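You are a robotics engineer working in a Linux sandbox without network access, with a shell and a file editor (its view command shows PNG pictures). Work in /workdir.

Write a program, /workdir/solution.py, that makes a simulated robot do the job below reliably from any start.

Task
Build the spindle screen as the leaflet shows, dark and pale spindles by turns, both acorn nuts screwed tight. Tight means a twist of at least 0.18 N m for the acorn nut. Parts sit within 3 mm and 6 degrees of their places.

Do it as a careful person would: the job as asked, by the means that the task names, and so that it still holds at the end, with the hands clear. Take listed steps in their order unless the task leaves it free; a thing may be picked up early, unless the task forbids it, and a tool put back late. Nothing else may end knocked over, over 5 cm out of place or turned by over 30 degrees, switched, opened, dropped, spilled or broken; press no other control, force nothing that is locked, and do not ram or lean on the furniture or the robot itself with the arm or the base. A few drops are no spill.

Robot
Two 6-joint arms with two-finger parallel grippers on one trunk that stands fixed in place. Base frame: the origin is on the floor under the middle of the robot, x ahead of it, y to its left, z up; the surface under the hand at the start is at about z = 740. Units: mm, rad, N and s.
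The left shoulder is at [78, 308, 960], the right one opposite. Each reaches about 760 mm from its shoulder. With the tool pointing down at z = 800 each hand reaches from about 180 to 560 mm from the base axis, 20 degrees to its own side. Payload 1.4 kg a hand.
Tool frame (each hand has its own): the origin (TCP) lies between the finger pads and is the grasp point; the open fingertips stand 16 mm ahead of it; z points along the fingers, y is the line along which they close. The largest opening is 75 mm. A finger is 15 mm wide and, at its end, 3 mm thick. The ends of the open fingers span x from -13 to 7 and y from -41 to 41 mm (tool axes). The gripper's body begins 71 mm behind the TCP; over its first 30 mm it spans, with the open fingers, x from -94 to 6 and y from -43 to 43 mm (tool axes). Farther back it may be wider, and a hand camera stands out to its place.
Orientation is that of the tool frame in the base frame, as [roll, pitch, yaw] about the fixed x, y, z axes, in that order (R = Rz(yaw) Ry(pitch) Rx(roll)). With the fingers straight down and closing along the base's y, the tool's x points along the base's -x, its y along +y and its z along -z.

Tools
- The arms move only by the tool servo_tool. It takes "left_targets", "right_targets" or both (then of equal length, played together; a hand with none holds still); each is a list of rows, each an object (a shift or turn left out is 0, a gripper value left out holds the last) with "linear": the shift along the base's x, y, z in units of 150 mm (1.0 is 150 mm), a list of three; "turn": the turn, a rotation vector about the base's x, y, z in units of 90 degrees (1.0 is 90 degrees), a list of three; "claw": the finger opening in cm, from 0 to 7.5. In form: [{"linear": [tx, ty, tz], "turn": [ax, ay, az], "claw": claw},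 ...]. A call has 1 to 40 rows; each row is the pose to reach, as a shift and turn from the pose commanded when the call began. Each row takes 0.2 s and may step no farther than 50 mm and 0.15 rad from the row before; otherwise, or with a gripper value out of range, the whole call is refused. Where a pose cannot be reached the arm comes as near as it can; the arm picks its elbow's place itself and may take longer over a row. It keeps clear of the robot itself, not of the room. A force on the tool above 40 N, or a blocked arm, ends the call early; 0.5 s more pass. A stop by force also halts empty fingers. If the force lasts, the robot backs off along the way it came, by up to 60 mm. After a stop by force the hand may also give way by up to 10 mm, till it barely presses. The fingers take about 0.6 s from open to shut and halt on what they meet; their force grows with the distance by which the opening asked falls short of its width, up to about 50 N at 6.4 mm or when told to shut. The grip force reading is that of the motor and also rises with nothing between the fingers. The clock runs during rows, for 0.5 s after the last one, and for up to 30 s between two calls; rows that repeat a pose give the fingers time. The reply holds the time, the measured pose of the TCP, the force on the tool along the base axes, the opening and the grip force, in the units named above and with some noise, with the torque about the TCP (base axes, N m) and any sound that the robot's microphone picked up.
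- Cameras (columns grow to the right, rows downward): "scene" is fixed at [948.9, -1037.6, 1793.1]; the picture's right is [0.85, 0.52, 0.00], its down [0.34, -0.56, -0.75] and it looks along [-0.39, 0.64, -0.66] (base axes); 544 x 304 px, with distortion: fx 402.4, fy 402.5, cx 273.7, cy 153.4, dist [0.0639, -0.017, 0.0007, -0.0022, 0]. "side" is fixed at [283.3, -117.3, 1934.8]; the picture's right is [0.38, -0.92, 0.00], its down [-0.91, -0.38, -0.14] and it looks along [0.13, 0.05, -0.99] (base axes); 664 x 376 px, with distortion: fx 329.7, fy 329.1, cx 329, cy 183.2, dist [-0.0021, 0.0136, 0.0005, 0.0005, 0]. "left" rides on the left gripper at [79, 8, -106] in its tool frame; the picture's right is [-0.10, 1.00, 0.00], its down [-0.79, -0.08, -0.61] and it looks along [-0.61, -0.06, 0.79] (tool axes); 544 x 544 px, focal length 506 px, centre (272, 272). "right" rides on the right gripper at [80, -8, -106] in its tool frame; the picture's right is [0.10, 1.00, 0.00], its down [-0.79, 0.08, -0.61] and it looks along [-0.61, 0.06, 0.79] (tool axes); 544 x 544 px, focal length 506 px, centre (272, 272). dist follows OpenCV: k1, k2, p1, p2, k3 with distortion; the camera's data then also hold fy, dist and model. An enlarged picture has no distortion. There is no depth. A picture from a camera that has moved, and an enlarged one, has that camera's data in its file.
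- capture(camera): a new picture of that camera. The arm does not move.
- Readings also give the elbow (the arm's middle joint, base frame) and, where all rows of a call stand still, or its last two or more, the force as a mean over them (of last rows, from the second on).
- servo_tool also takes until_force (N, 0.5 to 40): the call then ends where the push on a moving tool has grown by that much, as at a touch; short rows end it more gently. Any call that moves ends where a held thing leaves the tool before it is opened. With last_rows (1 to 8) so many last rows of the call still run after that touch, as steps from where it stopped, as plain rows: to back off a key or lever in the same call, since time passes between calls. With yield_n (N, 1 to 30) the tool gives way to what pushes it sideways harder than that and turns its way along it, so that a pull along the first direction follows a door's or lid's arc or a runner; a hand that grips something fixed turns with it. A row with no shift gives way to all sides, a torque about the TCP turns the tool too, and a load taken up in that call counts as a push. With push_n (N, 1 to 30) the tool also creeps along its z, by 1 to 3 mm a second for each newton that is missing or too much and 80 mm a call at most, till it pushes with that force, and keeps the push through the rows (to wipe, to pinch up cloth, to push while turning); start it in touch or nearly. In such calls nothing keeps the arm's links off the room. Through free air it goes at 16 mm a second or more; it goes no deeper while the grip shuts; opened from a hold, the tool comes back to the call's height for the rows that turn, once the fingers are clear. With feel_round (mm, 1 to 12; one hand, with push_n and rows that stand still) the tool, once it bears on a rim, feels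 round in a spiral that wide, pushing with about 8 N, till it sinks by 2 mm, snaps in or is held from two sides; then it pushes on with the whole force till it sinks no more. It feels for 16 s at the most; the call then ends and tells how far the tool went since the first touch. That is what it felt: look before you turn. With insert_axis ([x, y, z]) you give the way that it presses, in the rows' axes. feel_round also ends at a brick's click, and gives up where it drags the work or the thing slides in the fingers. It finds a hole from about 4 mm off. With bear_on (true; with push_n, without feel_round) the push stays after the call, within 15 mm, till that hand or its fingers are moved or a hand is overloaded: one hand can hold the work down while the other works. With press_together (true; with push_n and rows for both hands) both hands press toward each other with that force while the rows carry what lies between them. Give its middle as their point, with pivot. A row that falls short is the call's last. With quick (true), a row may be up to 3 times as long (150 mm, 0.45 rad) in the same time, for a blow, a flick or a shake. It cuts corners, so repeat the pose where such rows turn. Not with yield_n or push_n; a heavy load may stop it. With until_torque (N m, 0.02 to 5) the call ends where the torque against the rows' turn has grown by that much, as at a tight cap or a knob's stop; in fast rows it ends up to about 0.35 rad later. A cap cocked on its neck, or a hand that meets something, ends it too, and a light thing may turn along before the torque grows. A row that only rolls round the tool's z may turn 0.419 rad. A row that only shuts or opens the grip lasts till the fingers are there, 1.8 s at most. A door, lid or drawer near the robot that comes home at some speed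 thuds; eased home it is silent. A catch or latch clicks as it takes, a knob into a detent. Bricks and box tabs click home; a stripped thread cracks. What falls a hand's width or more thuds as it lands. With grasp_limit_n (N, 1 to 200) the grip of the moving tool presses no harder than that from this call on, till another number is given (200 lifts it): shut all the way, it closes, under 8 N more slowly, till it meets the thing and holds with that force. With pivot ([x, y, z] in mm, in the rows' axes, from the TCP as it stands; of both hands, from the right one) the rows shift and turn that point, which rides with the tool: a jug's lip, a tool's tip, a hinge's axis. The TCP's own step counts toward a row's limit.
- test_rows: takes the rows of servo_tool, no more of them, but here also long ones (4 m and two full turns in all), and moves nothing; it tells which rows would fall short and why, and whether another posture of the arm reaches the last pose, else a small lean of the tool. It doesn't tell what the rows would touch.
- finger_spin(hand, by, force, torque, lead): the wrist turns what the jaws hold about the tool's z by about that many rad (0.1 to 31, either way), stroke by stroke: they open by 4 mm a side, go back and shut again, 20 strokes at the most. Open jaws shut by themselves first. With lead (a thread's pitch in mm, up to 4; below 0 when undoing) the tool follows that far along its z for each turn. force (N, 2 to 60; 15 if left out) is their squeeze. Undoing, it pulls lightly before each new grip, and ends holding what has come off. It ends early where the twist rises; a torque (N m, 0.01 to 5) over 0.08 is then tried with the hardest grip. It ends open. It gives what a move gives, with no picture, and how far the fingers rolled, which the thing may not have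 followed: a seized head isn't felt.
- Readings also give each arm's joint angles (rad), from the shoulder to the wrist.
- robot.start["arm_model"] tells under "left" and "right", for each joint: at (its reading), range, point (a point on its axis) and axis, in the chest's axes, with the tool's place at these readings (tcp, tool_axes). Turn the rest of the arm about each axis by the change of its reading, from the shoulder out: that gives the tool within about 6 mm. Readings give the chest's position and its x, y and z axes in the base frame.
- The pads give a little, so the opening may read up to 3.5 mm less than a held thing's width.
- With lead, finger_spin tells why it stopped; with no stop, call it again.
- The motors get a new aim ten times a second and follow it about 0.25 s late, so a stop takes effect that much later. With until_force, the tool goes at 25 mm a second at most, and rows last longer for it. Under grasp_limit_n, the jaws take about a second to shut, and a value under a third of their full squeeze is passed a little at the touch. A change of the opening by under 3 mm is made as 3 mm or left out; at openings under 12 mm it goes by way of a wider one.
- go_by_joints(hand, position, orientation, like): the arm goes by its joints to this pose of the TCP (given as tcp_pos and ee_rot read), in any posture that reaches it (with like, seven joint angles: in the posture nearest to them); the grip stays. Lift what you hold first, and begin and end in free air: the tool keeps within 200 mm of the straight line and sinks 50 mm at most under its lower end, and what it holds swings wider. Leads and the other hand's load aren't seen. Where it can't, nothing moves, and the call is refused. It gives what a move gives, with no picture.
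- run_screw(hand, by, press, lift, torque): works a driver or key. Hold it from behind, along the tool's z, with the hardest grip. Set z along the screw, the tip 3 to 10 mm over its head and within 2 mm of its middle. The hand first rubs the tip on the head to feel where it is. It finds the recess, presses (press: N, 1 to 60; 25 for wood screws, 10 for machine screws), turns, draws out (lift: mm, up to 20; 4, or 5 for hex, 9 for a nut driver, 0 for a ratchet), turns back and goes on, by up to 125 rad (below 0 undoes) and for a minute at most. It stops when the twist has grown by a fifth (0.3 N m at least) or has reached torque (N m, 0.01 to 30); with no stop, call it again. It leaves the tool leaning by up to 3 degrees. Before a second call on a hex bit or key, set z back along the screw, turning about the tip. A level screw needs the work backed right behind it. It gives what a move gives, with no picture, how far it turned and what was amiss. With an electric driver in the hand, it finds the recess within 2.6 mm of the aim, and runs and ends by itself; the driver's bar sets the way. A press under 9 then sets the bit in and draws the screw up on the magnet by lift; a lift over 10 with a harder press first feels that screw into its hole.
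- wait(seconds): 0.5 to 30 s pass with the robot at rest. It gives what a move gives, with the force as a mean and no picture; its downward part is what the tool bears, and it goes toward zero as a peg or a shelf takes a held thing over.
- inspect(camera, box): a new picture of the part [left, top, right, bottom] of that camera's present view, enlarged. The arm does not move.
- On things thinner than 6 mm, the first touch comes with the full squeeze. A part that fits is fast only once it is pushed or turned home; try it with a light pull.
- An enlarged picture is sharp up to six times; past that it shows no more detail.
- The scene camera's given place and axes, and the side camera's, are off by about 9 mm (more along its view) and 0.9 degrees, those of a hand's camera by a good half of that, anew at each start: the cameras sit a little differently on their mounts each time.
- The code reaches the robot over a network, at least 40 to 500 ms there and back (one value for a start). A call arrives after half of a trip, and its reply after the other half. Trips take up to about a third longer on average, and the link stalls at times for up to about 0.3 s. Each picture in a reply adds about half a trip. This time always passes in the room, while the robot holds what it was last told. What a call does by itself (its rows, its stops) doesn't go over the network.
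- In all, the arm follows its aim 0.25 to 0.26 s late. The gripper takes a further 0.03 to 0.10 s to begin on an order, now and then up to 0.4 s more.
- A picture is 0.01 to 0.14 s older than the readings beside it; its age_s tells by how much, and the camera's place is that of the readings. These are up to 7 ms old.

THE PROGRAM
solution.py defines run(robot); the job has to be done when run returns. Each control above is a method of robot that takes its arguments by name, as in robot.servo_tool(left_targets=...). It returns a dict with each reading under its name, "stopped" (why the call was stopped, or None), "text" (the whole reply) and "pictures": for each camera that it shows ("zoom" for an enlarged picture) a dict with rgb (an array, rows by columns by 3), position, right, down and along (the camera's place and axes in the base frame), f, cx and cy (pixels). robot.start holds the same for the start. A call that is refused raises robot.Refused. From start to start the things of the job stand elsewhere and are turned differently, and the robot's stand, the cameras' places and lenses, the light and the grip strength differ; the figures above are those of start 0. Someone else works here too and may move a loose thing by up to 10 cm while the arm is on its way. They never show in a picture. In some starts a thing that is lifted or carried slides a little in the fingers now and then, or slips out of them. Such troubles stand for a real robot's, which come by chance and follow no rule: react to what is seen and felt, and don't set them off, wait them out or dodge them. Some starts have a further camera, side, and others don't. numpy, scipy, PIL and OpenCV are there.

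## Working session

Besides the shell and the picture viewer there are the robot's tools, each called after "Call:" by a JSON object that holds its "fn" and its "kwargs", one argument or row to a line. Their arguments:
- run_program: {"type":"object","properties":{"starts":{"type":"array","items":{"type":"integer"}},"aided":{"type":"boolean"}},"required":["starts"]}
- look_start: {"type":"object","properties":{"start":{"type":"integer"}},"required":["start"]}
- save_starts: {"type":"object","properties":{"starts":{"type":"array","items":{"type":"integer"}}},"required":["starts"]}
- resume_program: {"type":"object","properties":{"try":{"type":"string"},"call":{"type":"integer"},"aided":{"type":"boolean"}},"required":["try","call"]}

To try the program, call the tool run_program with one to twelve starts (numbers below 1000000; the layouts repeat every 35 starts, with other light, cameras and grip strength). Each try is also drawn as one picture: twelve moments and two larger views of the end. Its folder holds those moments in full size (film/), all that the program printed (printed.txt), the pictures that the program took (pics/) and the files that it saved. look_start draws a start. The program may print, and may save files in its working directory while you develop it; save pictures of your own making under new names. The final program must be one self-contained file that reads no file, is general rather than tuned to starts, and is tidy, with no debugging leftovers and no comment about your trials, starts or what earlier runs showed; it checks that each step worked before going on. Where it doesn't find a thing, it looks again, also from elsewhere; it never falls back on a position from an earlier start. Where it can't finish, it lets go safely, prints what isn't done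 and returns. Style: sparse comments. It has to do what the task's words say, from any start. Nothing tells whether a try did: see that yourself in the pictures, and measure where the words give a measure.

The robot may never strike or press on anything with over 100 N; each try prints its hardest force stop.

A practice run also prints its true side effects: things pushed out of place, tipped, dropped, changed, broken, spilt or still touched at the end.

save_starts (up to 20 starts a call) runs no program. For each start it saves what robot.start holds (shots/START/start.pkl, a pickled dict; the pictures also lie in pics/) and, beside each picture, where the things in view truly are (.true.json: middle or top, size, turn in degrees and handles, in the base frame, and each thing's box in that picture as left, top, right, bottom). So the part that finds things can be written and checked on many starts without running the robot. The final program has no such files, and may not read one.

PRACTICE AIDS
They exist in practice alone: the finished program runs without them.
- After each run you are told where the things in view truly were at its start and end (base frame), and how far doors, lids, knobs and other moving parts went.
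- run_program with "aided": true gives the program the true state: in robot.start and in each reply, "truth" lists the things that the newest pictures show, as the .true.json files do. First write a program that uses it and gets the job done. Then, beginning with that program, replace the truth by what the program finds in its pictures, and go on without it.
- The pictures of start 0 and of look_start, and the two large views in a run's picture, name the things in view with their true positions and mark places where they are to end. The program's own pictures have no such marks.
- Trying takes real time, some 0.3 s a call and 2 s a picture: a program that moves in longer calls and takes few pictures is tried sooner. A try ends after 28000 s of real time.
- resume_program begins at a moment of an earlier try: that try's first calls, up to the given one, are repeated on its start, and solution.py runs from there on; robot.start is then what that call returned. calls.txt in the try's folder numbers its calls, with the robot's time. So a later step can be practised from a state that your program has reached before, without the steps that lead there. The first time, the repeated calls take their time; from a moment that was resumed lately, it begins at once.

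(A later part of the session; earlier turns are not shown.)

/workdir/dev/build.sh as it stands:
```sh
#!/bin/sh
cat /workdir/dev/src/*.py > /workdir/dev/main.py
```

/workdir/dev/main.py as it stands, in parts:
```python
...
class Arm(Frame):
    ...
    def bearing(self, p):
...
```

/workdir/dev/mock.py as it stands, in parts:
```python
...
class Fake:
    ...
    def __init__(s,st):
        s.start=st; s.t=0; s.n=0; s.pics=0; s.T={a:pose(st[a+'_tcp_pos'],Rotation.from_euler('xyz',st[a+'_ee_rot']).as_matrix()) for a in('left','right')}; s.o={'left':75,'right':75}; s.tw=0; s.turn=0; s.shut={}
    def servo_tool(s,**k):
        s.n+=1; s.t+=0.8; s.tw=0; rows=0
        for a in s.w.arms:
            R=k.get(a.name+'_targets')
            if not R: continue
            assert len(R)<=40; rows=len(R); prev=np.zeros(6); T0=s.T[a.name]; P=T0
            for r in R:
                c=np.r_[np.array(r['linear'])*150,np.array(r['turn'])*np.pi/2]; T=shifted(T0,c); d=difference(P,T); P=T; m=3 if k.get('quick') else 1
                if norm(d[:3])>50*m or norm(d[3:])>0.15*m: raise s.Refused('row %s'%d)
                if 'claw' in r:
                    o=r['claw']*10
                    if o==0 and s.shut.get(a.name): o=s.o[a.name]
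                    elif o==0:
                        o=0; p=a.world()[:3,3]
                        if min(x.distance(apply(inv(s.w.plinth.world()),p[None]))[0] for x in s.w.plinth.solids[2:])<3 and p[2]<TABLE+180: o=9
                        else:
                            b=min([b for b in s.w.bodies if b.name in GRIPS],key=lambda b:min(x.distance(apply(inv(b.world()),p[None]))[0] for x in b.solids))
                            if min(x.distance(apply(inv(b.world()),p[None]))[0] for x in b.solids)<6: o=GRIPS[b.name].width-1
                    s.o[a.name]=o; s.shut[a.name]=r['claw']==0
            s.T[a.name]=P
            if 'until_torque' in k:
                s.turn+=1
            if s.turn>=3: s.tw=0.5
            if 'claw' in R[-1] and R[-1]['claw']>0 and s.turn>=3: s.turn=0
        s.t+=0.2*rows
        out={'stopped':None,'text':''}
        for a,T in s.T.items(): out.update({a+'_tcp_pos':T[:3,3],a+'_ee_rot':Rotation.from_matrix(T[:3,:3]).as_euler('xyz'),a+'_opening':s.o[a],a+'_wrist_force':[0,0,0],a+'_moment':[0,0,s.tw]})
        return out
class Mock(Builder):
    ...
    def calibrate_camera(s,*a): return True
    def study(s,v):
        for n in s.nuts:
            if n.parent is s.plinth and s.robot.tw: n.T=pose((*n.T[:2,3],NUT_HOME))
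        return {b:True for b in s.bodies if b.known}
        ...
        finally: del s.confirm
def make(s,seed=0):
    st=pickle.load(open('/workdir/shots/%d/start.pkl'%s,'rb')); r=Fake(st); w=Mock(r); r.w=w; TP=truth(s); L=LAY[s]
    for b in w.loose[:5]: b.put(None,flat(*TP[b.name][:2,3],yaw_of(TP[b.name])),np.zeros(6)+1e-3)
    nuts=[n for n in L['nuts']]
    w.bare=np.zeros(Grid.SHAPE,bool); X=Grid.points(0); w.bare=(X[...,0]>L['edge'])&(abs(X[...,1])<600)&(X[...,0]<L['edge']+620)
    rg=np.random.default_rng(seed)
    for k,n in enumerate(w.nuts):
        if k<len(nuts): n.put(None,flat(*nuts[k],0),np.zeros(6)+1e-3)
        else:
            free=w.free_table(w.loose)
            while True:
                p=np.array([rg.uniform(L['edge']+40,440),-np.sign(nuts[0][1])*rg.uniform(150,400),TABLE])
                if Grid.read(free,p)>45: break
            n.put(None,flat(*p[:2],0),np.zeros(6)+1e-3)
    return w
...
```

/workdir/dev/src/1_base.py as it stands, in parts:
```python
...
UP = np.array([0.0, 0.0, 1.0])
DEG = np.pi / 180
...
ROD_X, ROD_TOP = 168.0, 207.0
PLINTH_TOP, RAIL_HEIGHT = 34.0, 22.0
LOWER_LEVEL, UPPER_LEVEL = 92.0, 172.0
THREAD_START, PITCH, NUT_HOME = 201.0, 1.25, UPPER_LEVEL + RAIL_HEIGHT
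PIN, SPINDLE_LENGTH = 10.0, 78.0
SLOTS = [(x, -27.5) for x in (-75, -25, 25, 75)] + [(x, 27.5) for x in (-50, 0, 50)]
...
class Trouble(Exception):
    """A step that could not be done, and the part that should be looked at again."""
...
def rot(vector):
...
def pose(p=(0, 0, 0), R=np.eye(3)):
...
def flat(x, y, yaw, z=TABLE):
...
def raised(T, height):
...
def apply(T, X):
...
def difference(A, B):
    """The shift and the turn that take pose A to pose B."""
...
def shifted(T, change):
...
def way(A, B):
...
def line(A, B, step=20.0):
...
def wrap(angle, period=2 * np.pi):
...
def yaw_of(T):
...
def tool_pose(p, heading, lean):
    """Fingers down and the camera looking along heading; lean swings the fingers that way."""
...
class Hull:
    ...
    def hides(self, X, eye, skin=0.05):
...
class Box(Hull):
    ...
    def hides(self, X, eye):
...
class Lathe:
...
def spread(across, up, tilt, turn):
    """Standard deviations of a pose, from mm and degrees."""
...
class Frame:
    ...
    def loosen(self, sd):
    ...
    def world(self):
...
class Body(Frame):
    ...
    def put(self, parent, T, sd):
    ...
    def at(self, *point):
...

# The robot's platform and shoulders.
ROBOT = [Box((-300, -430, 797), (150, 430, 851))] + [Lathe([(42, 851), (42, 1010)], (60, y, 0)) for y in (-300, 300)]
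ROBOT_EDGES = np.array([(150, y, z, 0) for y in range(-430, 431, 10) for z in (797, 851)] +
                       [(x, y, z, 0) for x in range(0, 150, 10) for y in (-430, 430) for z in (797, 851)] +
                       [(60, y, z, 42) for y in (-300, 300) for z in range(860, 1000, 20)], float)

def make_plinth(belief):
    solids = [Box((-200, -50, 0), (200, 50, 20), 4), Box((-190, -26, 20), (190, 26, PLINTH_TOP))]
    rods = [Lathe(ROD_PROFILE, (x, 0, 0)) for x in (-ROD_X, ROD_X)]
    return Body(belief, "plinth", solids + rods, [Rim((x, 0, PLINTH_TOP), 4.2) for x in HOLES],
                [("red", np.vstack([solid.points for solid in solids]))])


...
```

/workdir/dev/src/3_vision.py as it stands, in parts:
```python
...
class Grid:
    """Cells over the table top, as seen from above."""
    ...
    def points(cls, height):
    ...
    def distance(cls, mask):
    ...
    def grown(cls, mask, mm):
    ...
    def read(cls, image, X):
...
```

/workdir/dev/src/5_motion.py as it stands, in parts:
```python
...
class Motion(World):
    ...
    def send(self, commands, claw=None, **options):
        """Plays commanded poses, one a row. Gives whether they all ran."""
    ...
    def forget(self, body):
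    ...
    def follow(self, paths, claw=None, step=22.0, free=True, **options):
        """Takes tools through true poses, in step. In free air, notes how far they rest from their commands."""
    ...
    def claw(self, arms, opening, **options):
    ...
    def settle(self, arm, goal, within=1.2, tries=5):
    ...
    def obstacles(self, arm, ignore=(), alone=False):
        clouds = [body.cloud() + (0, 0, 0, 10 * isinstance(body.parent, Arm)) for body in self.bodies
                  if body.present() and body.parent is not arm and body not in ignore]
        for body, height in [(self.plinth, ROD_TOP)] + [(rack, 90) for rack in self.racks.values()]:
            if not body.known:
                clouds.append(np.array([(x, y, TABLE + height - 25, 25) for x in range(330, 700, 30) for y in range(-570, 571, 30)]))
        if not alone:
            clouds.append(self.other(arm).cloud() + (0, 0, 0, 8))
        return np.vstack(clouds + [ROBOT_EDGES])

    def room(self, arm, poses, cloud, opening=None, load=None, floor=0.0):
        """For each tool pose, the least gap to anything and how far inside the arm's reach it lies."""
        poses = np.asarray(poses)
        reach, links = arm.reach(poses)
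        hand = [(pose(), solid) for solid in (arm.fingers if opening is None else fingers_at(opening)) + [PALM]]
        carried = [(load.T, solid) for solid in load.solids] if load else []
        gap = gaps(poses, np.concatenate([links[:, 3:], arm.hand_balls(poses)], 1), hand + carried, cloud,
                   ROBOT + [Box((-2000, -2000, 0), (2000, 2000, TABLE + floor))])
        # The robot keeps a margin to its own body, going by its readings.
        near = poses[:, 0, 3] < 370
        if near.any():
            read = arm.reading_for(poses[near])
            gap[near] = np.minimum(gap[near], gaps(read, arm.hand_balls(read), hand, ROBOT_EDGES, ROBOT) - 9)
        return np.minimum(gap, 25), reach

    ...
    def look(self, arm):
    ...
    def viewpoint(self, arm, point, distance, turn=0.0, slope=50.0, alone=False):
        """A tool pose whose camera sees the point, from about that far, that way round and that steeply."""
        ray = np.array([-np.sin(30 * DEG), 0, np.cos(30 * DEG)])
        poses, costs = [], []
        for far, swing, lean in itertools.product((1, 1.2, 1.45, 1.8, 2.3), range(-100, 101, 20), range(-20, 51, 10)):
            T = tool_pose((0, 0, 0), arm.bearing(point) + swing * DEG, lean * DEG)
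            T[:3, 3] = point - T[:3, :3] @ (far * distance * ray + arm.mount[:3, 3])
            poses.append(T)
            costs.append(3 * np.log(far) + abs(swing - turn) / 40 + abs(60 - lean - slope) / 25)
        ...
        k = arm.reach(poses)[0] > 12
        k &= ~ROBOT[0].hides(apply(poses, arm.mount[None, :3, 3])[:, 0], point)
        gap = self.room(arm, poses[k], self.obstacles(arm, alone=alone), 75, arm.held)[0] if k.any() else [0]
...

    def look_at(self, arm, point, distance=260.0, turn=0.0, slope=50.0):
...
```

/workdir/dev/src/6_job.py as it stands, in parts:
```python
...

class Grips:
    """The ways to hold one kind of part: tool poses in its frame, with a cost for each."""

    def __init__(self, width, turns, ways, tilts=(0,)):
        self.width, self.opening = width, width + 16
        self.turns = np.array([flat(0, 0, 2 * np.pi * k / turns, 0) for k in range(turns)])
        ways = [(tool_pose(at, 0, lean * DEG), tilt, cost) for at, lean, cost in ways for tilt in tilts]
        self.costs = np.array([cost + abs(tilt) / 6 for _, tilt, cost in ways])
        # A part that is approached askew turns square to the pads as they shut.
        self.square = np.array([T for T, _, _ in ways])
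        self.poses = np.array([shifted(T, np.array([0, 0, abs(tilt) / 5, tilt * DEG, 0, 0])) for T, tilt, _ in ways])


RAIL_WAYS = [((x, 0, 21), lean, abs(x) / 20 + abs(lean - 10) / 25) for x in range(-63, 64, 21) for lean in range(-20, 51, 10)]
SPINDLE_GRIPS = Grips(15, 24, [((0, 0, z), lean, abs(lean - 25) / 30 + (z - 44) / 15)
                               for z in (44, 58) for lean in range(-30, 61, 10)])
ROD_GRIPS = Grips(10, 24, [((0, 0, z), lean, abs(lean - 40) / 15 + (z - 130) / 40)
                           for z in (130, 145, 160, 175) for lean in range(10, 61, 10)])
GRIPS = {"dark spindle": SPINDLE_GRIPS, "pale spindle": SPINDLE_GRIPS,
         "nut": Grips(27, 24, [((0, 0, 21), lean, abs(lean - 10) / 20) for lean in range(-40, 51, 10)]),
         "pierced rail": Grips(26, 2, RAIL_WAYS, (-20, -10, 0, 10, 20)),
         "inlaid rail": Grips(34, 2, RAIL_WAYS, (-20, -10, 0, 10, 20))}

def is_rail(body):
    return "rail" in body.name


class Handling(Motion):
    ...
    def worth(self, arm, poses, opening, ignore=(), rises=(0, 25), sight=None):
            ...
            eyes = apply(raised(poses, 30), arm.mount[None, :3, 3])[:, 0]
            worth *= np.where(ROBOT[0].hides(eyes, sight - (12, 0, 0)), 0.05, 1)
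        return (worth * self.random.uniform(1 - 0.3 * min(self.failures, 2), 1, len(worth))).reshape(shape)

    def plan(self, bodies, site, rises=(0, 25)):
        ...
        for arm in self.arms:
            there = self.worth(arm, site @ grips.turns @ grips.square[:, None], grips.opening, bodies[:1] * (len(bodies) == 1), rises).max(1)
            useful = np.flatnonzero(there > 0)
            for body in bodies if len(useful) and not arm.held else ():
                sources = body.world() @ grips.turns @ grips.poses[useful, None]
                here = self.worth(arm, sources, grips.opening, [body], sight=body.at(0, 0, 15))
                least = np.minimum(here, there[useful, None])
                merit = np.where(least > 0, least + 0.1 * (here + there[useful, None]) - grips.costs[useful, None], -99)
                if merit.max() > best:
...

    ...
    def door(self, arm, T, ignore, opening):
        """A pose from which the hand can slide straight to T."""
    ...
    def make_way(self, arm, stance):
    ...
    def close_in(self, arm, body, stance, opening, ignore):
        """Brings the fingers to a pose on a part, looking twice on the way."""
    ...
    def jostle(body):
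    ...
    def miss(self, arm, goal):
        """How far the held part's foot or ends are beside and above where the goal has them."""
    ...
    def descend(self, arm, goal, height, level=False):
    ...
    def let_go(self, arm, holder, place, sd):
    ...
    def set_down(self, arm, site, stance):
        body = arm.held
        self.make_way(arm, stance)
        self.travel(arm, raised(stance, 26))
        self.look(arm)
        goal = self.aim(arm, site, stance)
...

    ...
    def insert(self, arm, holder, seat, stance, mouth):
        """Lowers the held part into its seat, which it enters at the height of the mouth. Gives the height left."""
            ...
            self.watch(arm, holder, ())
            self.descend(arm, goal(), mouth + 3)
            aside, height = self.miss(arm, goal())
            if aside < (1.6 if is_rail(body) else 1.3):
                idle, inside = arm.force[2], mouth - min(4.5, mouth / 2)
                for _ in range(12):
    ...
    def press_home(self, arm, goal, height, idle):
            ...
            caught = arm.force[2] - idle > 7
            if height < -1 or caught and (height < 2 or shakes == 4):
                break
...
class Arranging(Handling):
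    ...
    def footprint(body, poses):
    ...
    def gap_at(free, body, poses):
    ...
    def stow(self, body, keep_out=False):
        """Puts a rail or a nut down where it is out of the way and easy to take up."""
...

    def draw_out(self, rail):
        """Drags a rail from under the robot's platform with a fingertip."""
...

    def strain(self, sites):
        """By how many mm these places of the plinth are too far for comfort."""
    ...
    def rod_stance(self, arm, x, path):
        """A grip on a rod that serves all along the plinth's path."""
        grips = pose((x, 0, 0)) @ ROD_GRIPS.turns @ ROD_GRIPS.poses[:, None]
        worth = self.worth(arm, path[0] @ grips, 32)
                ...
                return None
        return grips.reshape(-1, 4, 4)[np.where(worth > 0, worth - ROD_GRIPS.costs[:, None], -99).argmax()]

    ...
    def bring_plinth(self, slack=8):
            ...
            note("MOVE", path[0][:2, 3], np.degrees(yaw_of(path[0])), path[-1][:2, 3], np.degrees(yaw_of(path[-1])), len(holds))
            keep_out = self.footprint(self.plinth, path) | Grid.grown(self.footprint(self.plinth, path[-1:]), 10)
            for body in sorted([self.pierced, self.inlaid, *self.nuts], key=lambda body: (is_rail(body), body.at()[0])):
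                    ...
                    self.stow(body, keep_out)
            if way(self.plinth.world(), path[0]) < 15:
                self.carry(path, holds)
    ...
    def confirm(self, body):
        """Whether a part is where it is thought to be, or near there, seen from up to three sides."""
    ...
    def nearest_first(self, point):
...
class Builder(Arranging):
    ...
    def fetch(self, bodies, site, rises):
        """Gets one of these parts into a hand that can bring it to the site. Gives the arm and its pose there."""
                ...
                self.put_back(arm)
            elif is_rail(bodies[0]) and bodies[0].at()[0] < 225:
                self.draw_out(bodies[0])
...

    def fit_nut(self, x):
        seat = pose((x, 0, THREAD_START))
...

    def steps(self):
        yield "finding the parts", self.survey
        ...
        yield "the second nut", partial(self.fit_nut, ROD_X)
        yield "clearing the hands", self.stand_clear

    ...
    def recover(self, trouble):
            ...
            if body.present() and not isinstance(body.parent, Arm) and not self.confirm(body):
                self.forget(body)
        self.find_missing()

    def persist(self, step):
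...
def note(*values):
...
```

```bash
cd /workdir; cp -r dev/src /tmp/src_v2; python - <<'E'
def sub(p,a,b,n=1):
    s=open('dev/src/'+p).read(); assert s.count(a)>=1,(p,a); assert n!=1 or s.count(a)==1,(p,a,s.count(a)); open('dev/src/'+p,'w').write(s.replace(a,b))
def between(p,a,b,new):
    s=open('dev/src/'+p).read(); i=s.index(a); j=s.index(b,i); open('dev/src/'+p,'w').write(s[:i]+new+s[j:])
between('1_base.py',"# The robot's platform and shoulders.","def make_plinth",'''class Trunk:
    """The robot's platform and shoulders."""

    def __init__(self, front):
        self.platform = Box((-300, -432, 795), (front, 432, 859))
        self.solids = [self.platform] + [Lathe([(42, 859), (42, 1010)], (60, y, 0)) for y in (-300, 300)]
        rim = [(front, y) for y in range(-432, 433, 9)] + [(x, y) for x in range(0, front, 9) for y in (-432, 432)]
        self.cloud = np.array([(x, y, z, 0) for x, y in rim for z in (795, 859)] +
                              [(60, y, z, 42) for y in (-300, 300) for z in range(870, 1000, 20)], float)


# With a margin for what the cameras don't know of its place, and as the robot's own guard has it.
TRUNK, GUARD = Trunk(170), Trunk(162)


''')
sub('3_vision.py',"ROBOT[0].hides","TRUNK.platform.hides")
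sub('5_motion.py',"clouds + [ROBOT_EDGES]","clouds + [TRUNK.cloud]")
sub('5_motion.py',"ROBOT + [Box","TRUNK.solids + [Box")
sub('5_motion.py',"        # The robot keeps a margin to its own body, going by its readings.\n","        # The robot keeps clear of its own body by its readings.\n")
sub('5_motion.py',"hand, ROBOT_EDGES, ROBOT) - 9)","hand, GUARD.cloud, GUARD.solids))")
sub('5_motion.py',"~ROBOT[0].hides(apply(poses, arm.mount[None, :3, 3])[:, 0], point)","~TRUNK.platform.hides(apply(poses, arm.mount[None, :3, 3])[:, 0], point - (20, 0, 0))")
sub('5_motion.py',"""                self.forget(body)
                raise""","""                self.forget(body)
                self.claw([arm], 40)
                raise""")
J='6_job.py'
between(J,"class Grips:","def is_rail",'''class Grips:
    """The ways to hold one kind of part: tool poses in its frame, with a cost for each."""

    def __init__(self, width, turns, ways):
        self.width, self.opening = width, width + 16
        self.turns = np.array([flat(0, 0, 2 * np.pi * k / turns, 0) for k in range(turns)])
        self.poses = self.turns @ np.array([tool_pose(at, 0, lean * DEG) for at, lean, _ in ways])[:, None]
        self.costs = np.array([[cost] for _, _, cost in ways])


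RAIL_WAYS = [((x, 0, 21), lean, abs(x) / 20 + abs(lean - 10) / 25) for x in range(-63, 64, 21) for lean in range(-20, 51, 10)]
SPINDLE_GRIPS = Grips(15, 24, [((0, 0, z), lean, abs(lean - 25) / 30 + (z - 44) / 15)
                               for z in (44, 58) for lean in range(-30, 61, 10)])
ROD_GRIPS = Grips(10, 24, [((0, 0, z), lean, abs(lean - 40) / 15 + (z - 130) / 40)
                           for z in (130, 145, 160, 175) for lean in range(10, 61, 10)])
GRIPS = {"dark spindle": SPINDLE_GRIPS, "pale spindle": SPINDLE_GRIPS,
         "nut": Grips(27, 24, [((0, 0, 21), lean, abs(lean - 10) / 20) for lean in range(-40, 51, 10)]),
         "pierced rail": Grips(26, 2, RAIL_WAYS), "inlaid rail": Grips(34, 2, RAIL_WAYS)}


''')
sub(J,"ROBOT[0].hides","TRUNK.platform.hides")
sub(J,"site @ grips.turns @ grips.square[:, None]","site @ grips.poses")
sub(J,"body.world() @ grips.turns @ grips.poses[useful, None]","body.world() @ grips.poses[useful]")
sub(J,"grips.costs[useful, None]","grips.costs[useful]")
sub(J,"ROD_GRIPS.turns @ ROD_GRIPS.poses[:, None]","ROD_GRIPS.poses")
sub(J,"ROD_GRIPS.costs[:, None]","ROD_GRIPS.costs")
sub(J,"""            self.descend(arm, goal(), mouth + 3)
            aside, height = self.miss(arm, goal())
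            if aside < (1.6 if is_rail(body) else 1.3):
""","""            for above in (3.5, 3, 2.5):
                self.descend(arm, goal(), mouth + above)
                aside, height = self.miss(arm, goal())
                if aside < allowed or height < mouth + 1:
                    break
            if aside < allowed:
""")
sub(J,"""        body = arm.held

        def goal():""","""        body = arm.held
        allowed = 2.0 if is_rail(body) else 1.3

        def goal():""")
sub(J,"caught and (height < 2 or shakes == 4)","caught and (height < 3 or shakes == 4)")
between(J,"    def draw_out(self, rail):","    def strain(",'''    def clear_away(self, keep_out, spared=None):
        for body in sorted([self.pierced, self.inlaid, *self.nuts], key=lambda body: (is_rail(body), body.at()[0])):
            if body.parent is None and body is not spared and self.gap_at(Grid.distance(keep_out), body, [body.world()])[0] < 14:
                self.stow(body, keep_out)

    def draw_out(self, rail):
        """Hooks shut fingers behind a rail that lies too close to the robot's platform, and pulls it forward."""
        out = rail.world()[:3, 1] * np.sign(rail.world()[0, 1])
        pull = (240 - rail.at()[0]) * out
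        self.clear_away(self.footprint(rail, line(rail.world(), pose(pull + 12 * out) @ rail.world())), rail)
        tilts, poses = np.arange(10, 51, 10) * DEG, []
        for tilt, turn, lean in itertools.product(tilts, (0, np.pi), (0, 15 * DEG)):
            behind = rail.points[:, 1].max() + 7 * np.tan(tilt) + 4.5 / np.cos(tilt) + 1.5
            tip = pose(rail.at(0, 0, RAIL_HEIGHT - 7) - behind * out, rot(np.cross(UP, out) * tilt))
            poses.append(tip @ tool_pose((0, 0, 0), yaw_of(rail.world()) + turn, lean) @ pose((0, 0, -16)))
        worth = np.array([self.worth(arm, np.array(poses), 0, [rail], (0,)) for arm in self.arms]) - np.repeat(tilts, 4) * 4
        side, k = np.unravel_index(worth.argmax(), worth.shape)
        arm = self.arms[side]
        note("DRAW", arm.name, k, worth.max())
        self.make_way(arm, poses[k])
        self.close_in(arm, rail, poses[k], 0, [])
        self.follow({arm: line(arm.world(), pose(pull + 3 * out - 2 * UP) @ arm.world(), 5)}, free=False)
        note("   drawn", arm.force)
        rail.put(None, pose(pull) @ rail.world(), spread(5, 0.05, 0.03, 3))
        self.follow({arm: [pose(-6 * out) @ arm.world(), pose(40 * UP - 6 * out) @ arm.world()]}, step=10)
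        if not self.confirm(rail):
            raise Trouble("the rail is not where it was drawn to", rail)
        note("   now", rail.at(), np.degrees(yaw_of(rail.T)))

''')
between(J,"            keep_out = self.footprint(self.plinth, path)","            if way(self.plinth.world(), path[0]) < 15","""            self.clear_away(self.footprint(self.plinth, path) | Grid.grown(self.footprint(self.plinth, path[-1:]), 10))
""")
sub(J,"bodies[0].at()[0] < 225","bodies[0].at()[0] < 232")
between(J,"    def fit_nut(self, x):","    def steps(self):",'''    def nut_on(self, x):
        return next((nut for nut in self.nuts if nut.parent is self.plinth and abs(nut.T[0, 3] - x) < 9), None)

    def fit_nut(self, x):
        """Sets a nut on its rod and runs it down. Tightened alone, it would lever the rail's other end up."""
        seat = pose((x, 0, THREAD_START))
        if self.nut_on(x) is None:
            spare = [nut for nut in self.nuts if nut.parent is not self.plinth]
            side = self.plinth.at(x, 0, 0) - self.plinth.at()
            spare.sort(key=lambda nut: (not isinstance(nut.parent, Arm), -nut.at() @ side))
            arm, stance = self.fetch(spare[:1 + self.failures], self.plinth.world() @ seat, (0, 25))
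            note("on rod", self.insert(arm, self.plinth, seat, stance, ROD_TOP - THREAD_START))
            self.let_go(arm, self.plinth, seat, spread(0.3, 0.5, 1, 0))
        nut = self.nut_on(x)
        for _ in range(3):
            if self.measure_nut(nut) < NUT_HOME + 1.0:
                return
            self.screw(nut, NUT_HOME + 0.4)
        raise Trouble("the nut does not go down the thread", nut)

    def measure_nut(self, nut):
        nut.loosen(spread(0.1, 1.5, 0.3, 0))
        looks = [self.look_at(arm, nut.at(), 200, turn, 20) for arm, turn in zip(self.nearest_first(nut.at())[:1] * 2, (-20, 20))
                 if nut.T[2, 3] < THREAD_START - 2]
        note("nut", [there.get(nut) for there in looks], nut.T[:3, 3].round(2).tolist(), difference(pose(UPPER_LEVEL * UP), self.inlaid.T))
        if looks and not any(there.get(nut) for there in looks):
            raise Trouble("the nut is not on its rod", nut)
        return nut.T[2, 3]

    def tighten(self):
        """Tightens the nuts by turns, till neither goes on any more."""
        for k, x in enumerate(itertools.islice(itertools.cycle((ROD_X, -ROD_X)), 7)):
            self.fit_nut(x) if self.nut_on(x) is None else None
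            turned = self.screw(self.nut_on(x))
            note("TIGHT", x, np.degrees(turned), self.measure_nut(self.nut_on(x)))
            if k >= 2 and turned < 45 * DEG:
                return
        raise Trouble("the nuts do not stay tight")

    @staticmethod
    def nut_grip(nut, heading, lean, lower=0.0):
        return tool_pose(nut.at() + (22 + 4 * lean - lower) * UP, heading, lean)

    def plan_strokes(self, arm, nut):
        """The lean of the hand and the headings, clockwise, through which it can turn the nut."""
        headings, options = arm.bearing(nut.at()) + np.arange(115, -116, -5) * DEG, []
        for lean in np.arange(10, 41, 10) * DEG:
            poses = np.array([self.nut_grip(nut, h, lean, nut.T[2, 3] - NUT_HOME) for h in headings])
            fine = self.worth(arm, poses, NUT_OPENING, [nut], (0, 12)) > 1.5
            runs = [(min(len(list(itertools.takewhile(bool, fine[k:]))), 34), -abs(k - 6), k) for k in range(len(fine))]
            count, _, k = max(runs)
            options.append((count - 10 * lean, lean, headings[k:k + count]))
        _, lean, arc = max(options, key=lambda option: option[0])
        if len(arc) < 8:
            raise Trouble("there is no room to turn the nut")
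        return lean, arc

    def screw(self, nut, height=None):
        """Turns a nut, stroke by stroke, down to a height or else till it is tight. Gives the angle turned."""
        arm = self.nearest_first(nut.at())[0]
        lean, arc = self.plan_strokes(arm, nut)
        note("SCREW", np.degrees(lean), len(arc))
        grip, middle = partial(self.nut_grip, nut, lean=lean), arc[len(arc) // 2]

        def heading():
            return middle + wrap(yaw_of(arm.world()) + np.pi - middle)

        def swing(to):
            headings = np.linspace(heading(), to, int(abs(to - heading()) / 0.25) + 2)[1:]
            if not self.follow({arm: [grip(h) for h in headings]}, NUT_OPENING, 60, quick=True):
                raise Trouble("the hand was stopped at the nut", nut)

        self.make_way(arm, grip(middle))
        self.close_in(arm, nut, grip(middle), NUT_OPENING, [nut])
        turned, tight = 0.0, False
        for count in range(1, 30 if height else 12):
            left = (nut.T[2, 3] - height) / PITCH * 2 * np.pi if height else np.inf
            if tight or left < 0.4:
                break
            swing(arc[0])
            self.settle(arm, grip(arc[0]), 2.0, 2)
            span = min(arc[0] - arc[-1], left)
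            angles = np.linspace(0, span, int(span / 0.125) + 2)[1:]
            lead = PITCH / (2 * np.pi) * (4 if nut.T[2, 3] > THREAD_START - 0.7 else 1)
            done = self.follow({arm: [grip(arc[0] - a, lower=lead * a) for a in angles]}, 0, 29, False,
                               grasp_limit_n=40, until_torque=0.25)
            note("   stroke", done, turned / 6.28, arm.opening, arm.twist, arm.force, np.degrees(arc[0] - heading()))
            if abs(arm.opening - 26) > 4:
                self.claw([arm], NUT_OPENING)
                raise Trouble("the nut is not between the fingers", nut)
            angle = max(arc[0] - heading(), 0)
            turned += angle
            nut.T = raised(nut.T, -PITCH * angle / (2 * np.pi))
            nut.loosen(spread(0, 0.2, 0, 0))
            tight = (not done or arm.twist > 0.3) and self.resists(arm)
            if count % 3 == 0:
                swing(middle)
                self.jostle(nut)
                note("   look", self.look(arm).get(nut), nut.T[:3, 3].round(2).tolist())
        swing(middle)
        self.jostle(nut)
        self.follow({arm: [self.door(arm, arm.world(), [nut], NUT_OPENING)]}, step=10)
        if not tight and not height:
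            raise Trouble("the nut does not get tight", nut)
        return turned

    def resists(self, arm):
        """Winds the wrist up against a held nut. The reading includes the joint's friction, hence the margin."""
        most = 0.0
        for _ in range(6):
            if most < 0.4:
                self.send({arm: [shifted(arm.command, np.r_[0, 0, 0, -2.5 * DEG * UP])] * 3})
                most = max(most, arm.twist)
                note("   proof", arm.twist, arm.force)
        return most > 0.34

''')
sub(J,'''        yield "clearing the hands"''','''        yield "tightening the nuts", self.tighten
        yield "clearing the hands"''')
sub('1_base.py',"PIN, SPINDLE_LENGTH","NUT_OPENING = 45.0\nPIN, SPINDLE_LENGTH")
E
sh dev/build.sh; python - <<'E'
p='/workdir/dev/mock.py'; s=open(p).read()
i=s.index("    def study(s,v):"); j=s.index("def make(")
s=s[:i]+'''    def study(s,v): return {b:True for b in s.bodies if b.known}
    explore=study
    def screw(s,nut,height=None):
        s.robot.tight=not height
        super().screw(nut,height); return 0
'''+s[j:]
i=s.index("            if 'until_torque' in k:"); j=s.index("        s.t+=0.2*rows")
s=s[:i]+"            s.tw=0.5*s.tight\n"+s[j:]
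s=s.replace("s.shut={}","s.shut={}; s.tight=0")
open(p,'w').write(s)
E
(timeout 570 python dev/mock.py 11 26 19 17 16 > /tmp/o0.txt 2>&1 &  timeout 570 python dev/mock.py 15 6 4 9 24 > /tmp/o1.txt 2>&1; wait); cat /tmp/o0.txt /tmp/o1.txt | grep -v "SCREW 10.0 34" | sed 's/bringing the plint: //' | cut -c1-150
```

```text
start 11 ok calls 632 pics 164 t 1489 cpu 30
     MOVE [509. -23.] -92.0 [430. -15.] -90.0 2
     STOW nut [320. 100.] 0.0 39.0
     the inlaid rail: plan inlaid rail -99 None
     the inlaid rail: DRAW left 18 -5.1
     the inlaid rail: TROUBLE Trouble("the left arm can't get clear")
     the inlaid rail: TROUBLE Trouble("the left arm can't get clear")
start 26 FAIL the second nut: there is no place for the nut calls 509 pics 133 t 1171 cpu 29
     the inlaid rail: plan inlaid rail -99 None
     the inlaid rail: STOW nut [ 328. -160.] 0.0 36.0
     the inlaid rail: DRAW left 16 2.7
     the second nut: plan nut -99 None
     the second nut: plan nut -99 None
     the second nut: plan nut -99 None
     the second nut: plan nut -99 None
     the second nut: plan nut -99 None
     the second nut: plan nut -99 None
     the second nut: plan nut -99 None
     the second nut: plan nut -99 None
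     the second nut: plan nut -99 None
     the second nut: plan nut -99 None
start 19 ok calls 640 pics 165 t 1515 cpu 22
     MOVE [471.   9.] 99.0 [430. -15.] 90.0 2
     the inlaid rail: plan inlaid rail -99 None
     the inlaid rail: STOW nut [ 272. -240.] 0.0 45.6
     the inlaid rail: DRAW left 14 6.8
start 17 ok calls 624 pics 160 t 1506 cpu 23
     MOVE [447. 110.] 96.0 [390.  75.] 90.0 2
     the inlaid rail: plan inlaid rail -99 None
     the inlaid rail: DRAW right 9 7.6
start 16 ok calls 705 pics 180 t 1684 cpu 27
     MOVE [543.   7.] -172.0 [ 360. -105.] -100.0 2
     STOW nut [ 472. -180.] 0.0 37.2
     STOW inlaid rail [256. -40.] -102.0 21.0
     the pierced rail: plan pierced rail -99 None
     the pierced rail: STOW nut [312. 360.] 0.0 36.6
     the pierced rail: STOW inlaid rail [488.  60.] -96.0 30.0
     the pierced rail: DRAW left 10 7.2
start 15 ok calls 726 pics 185 t 1686 cpu 29
     MOVE [605.  77.] 178.0 [437. -79.] -151.1 1
     STOW nut [ 272. -280.] 0.0 39.0
     STOW pierced rail [352. 320.] -90.0 36.0
     STOW inlaid rail [264. 200.] -90.0 37.8
     MOVE [437. -79.] -151.1 [370. -75.] -90.0 2
     STOW nut [ 272. -320.] 0.0 37.8
     STOW pierced rail [352. 360.] 90.0 39.0
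start 6 ok calls 592 pics 152 t 1399 cpu 21
start 4 ok calls 615 pics 157 t 1482 cpu 23
     MOVE [444.  98.] -91.0 [450.  45.] -90.0 2
start 9 ok calls 616 pics 157 t 1468 cpu 21
     MOVE [505.   3.] -99.0 [440.   0.] -85.0 2
start 24 ok calls 664 pics 170 t 1577 cpu 27
     MOVE [537. 196.] -91.0 [490. 163.] -103.9 1
     MOVE [490. 163.] -103.9 [380.  75.] -105.0 2
     STOW inlaid rail [240.  20.] -102.0 37.2
     STOW pierced rail [ 312. -360.] -90.0 36.6
```

```bash
cd /workdir; wc -l dev/src/*.py dev/main.py; cat dev/build.sh; cat dev/full.py
```

```text
   417 dev/src/1_base.py
   171 dev/src/2_arm.py
   312 dev/src/3_vision.py
   141 dev/src/4_world.py
   236 dev/src/5_motion.py
   725 dev/src/6_job.py
  2002 dev/main.py
  4004 total
#!/bin/sh
cat /workdir/dev/src/*.py > /workdir/dev/main.py
import sys; sys.path.insert(0,'/workdir/dev')
from wrap import *
import main as M
def run(robot,resume=None,skip=0):
    w=begin(robot,resume=resume)
    def job():
        for k,(name,step) in enumerate(w.steps()):
            if k<skip: continue
            note('=====',k,name)
            try: w.persist(step)
            except Trouble as e: note('GAVE UP',name,e); print('GAVE UP',name,e); return
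            checkpoint(w,'%02d'%(k+1))
        print('DONE')
    guarded(job)
```

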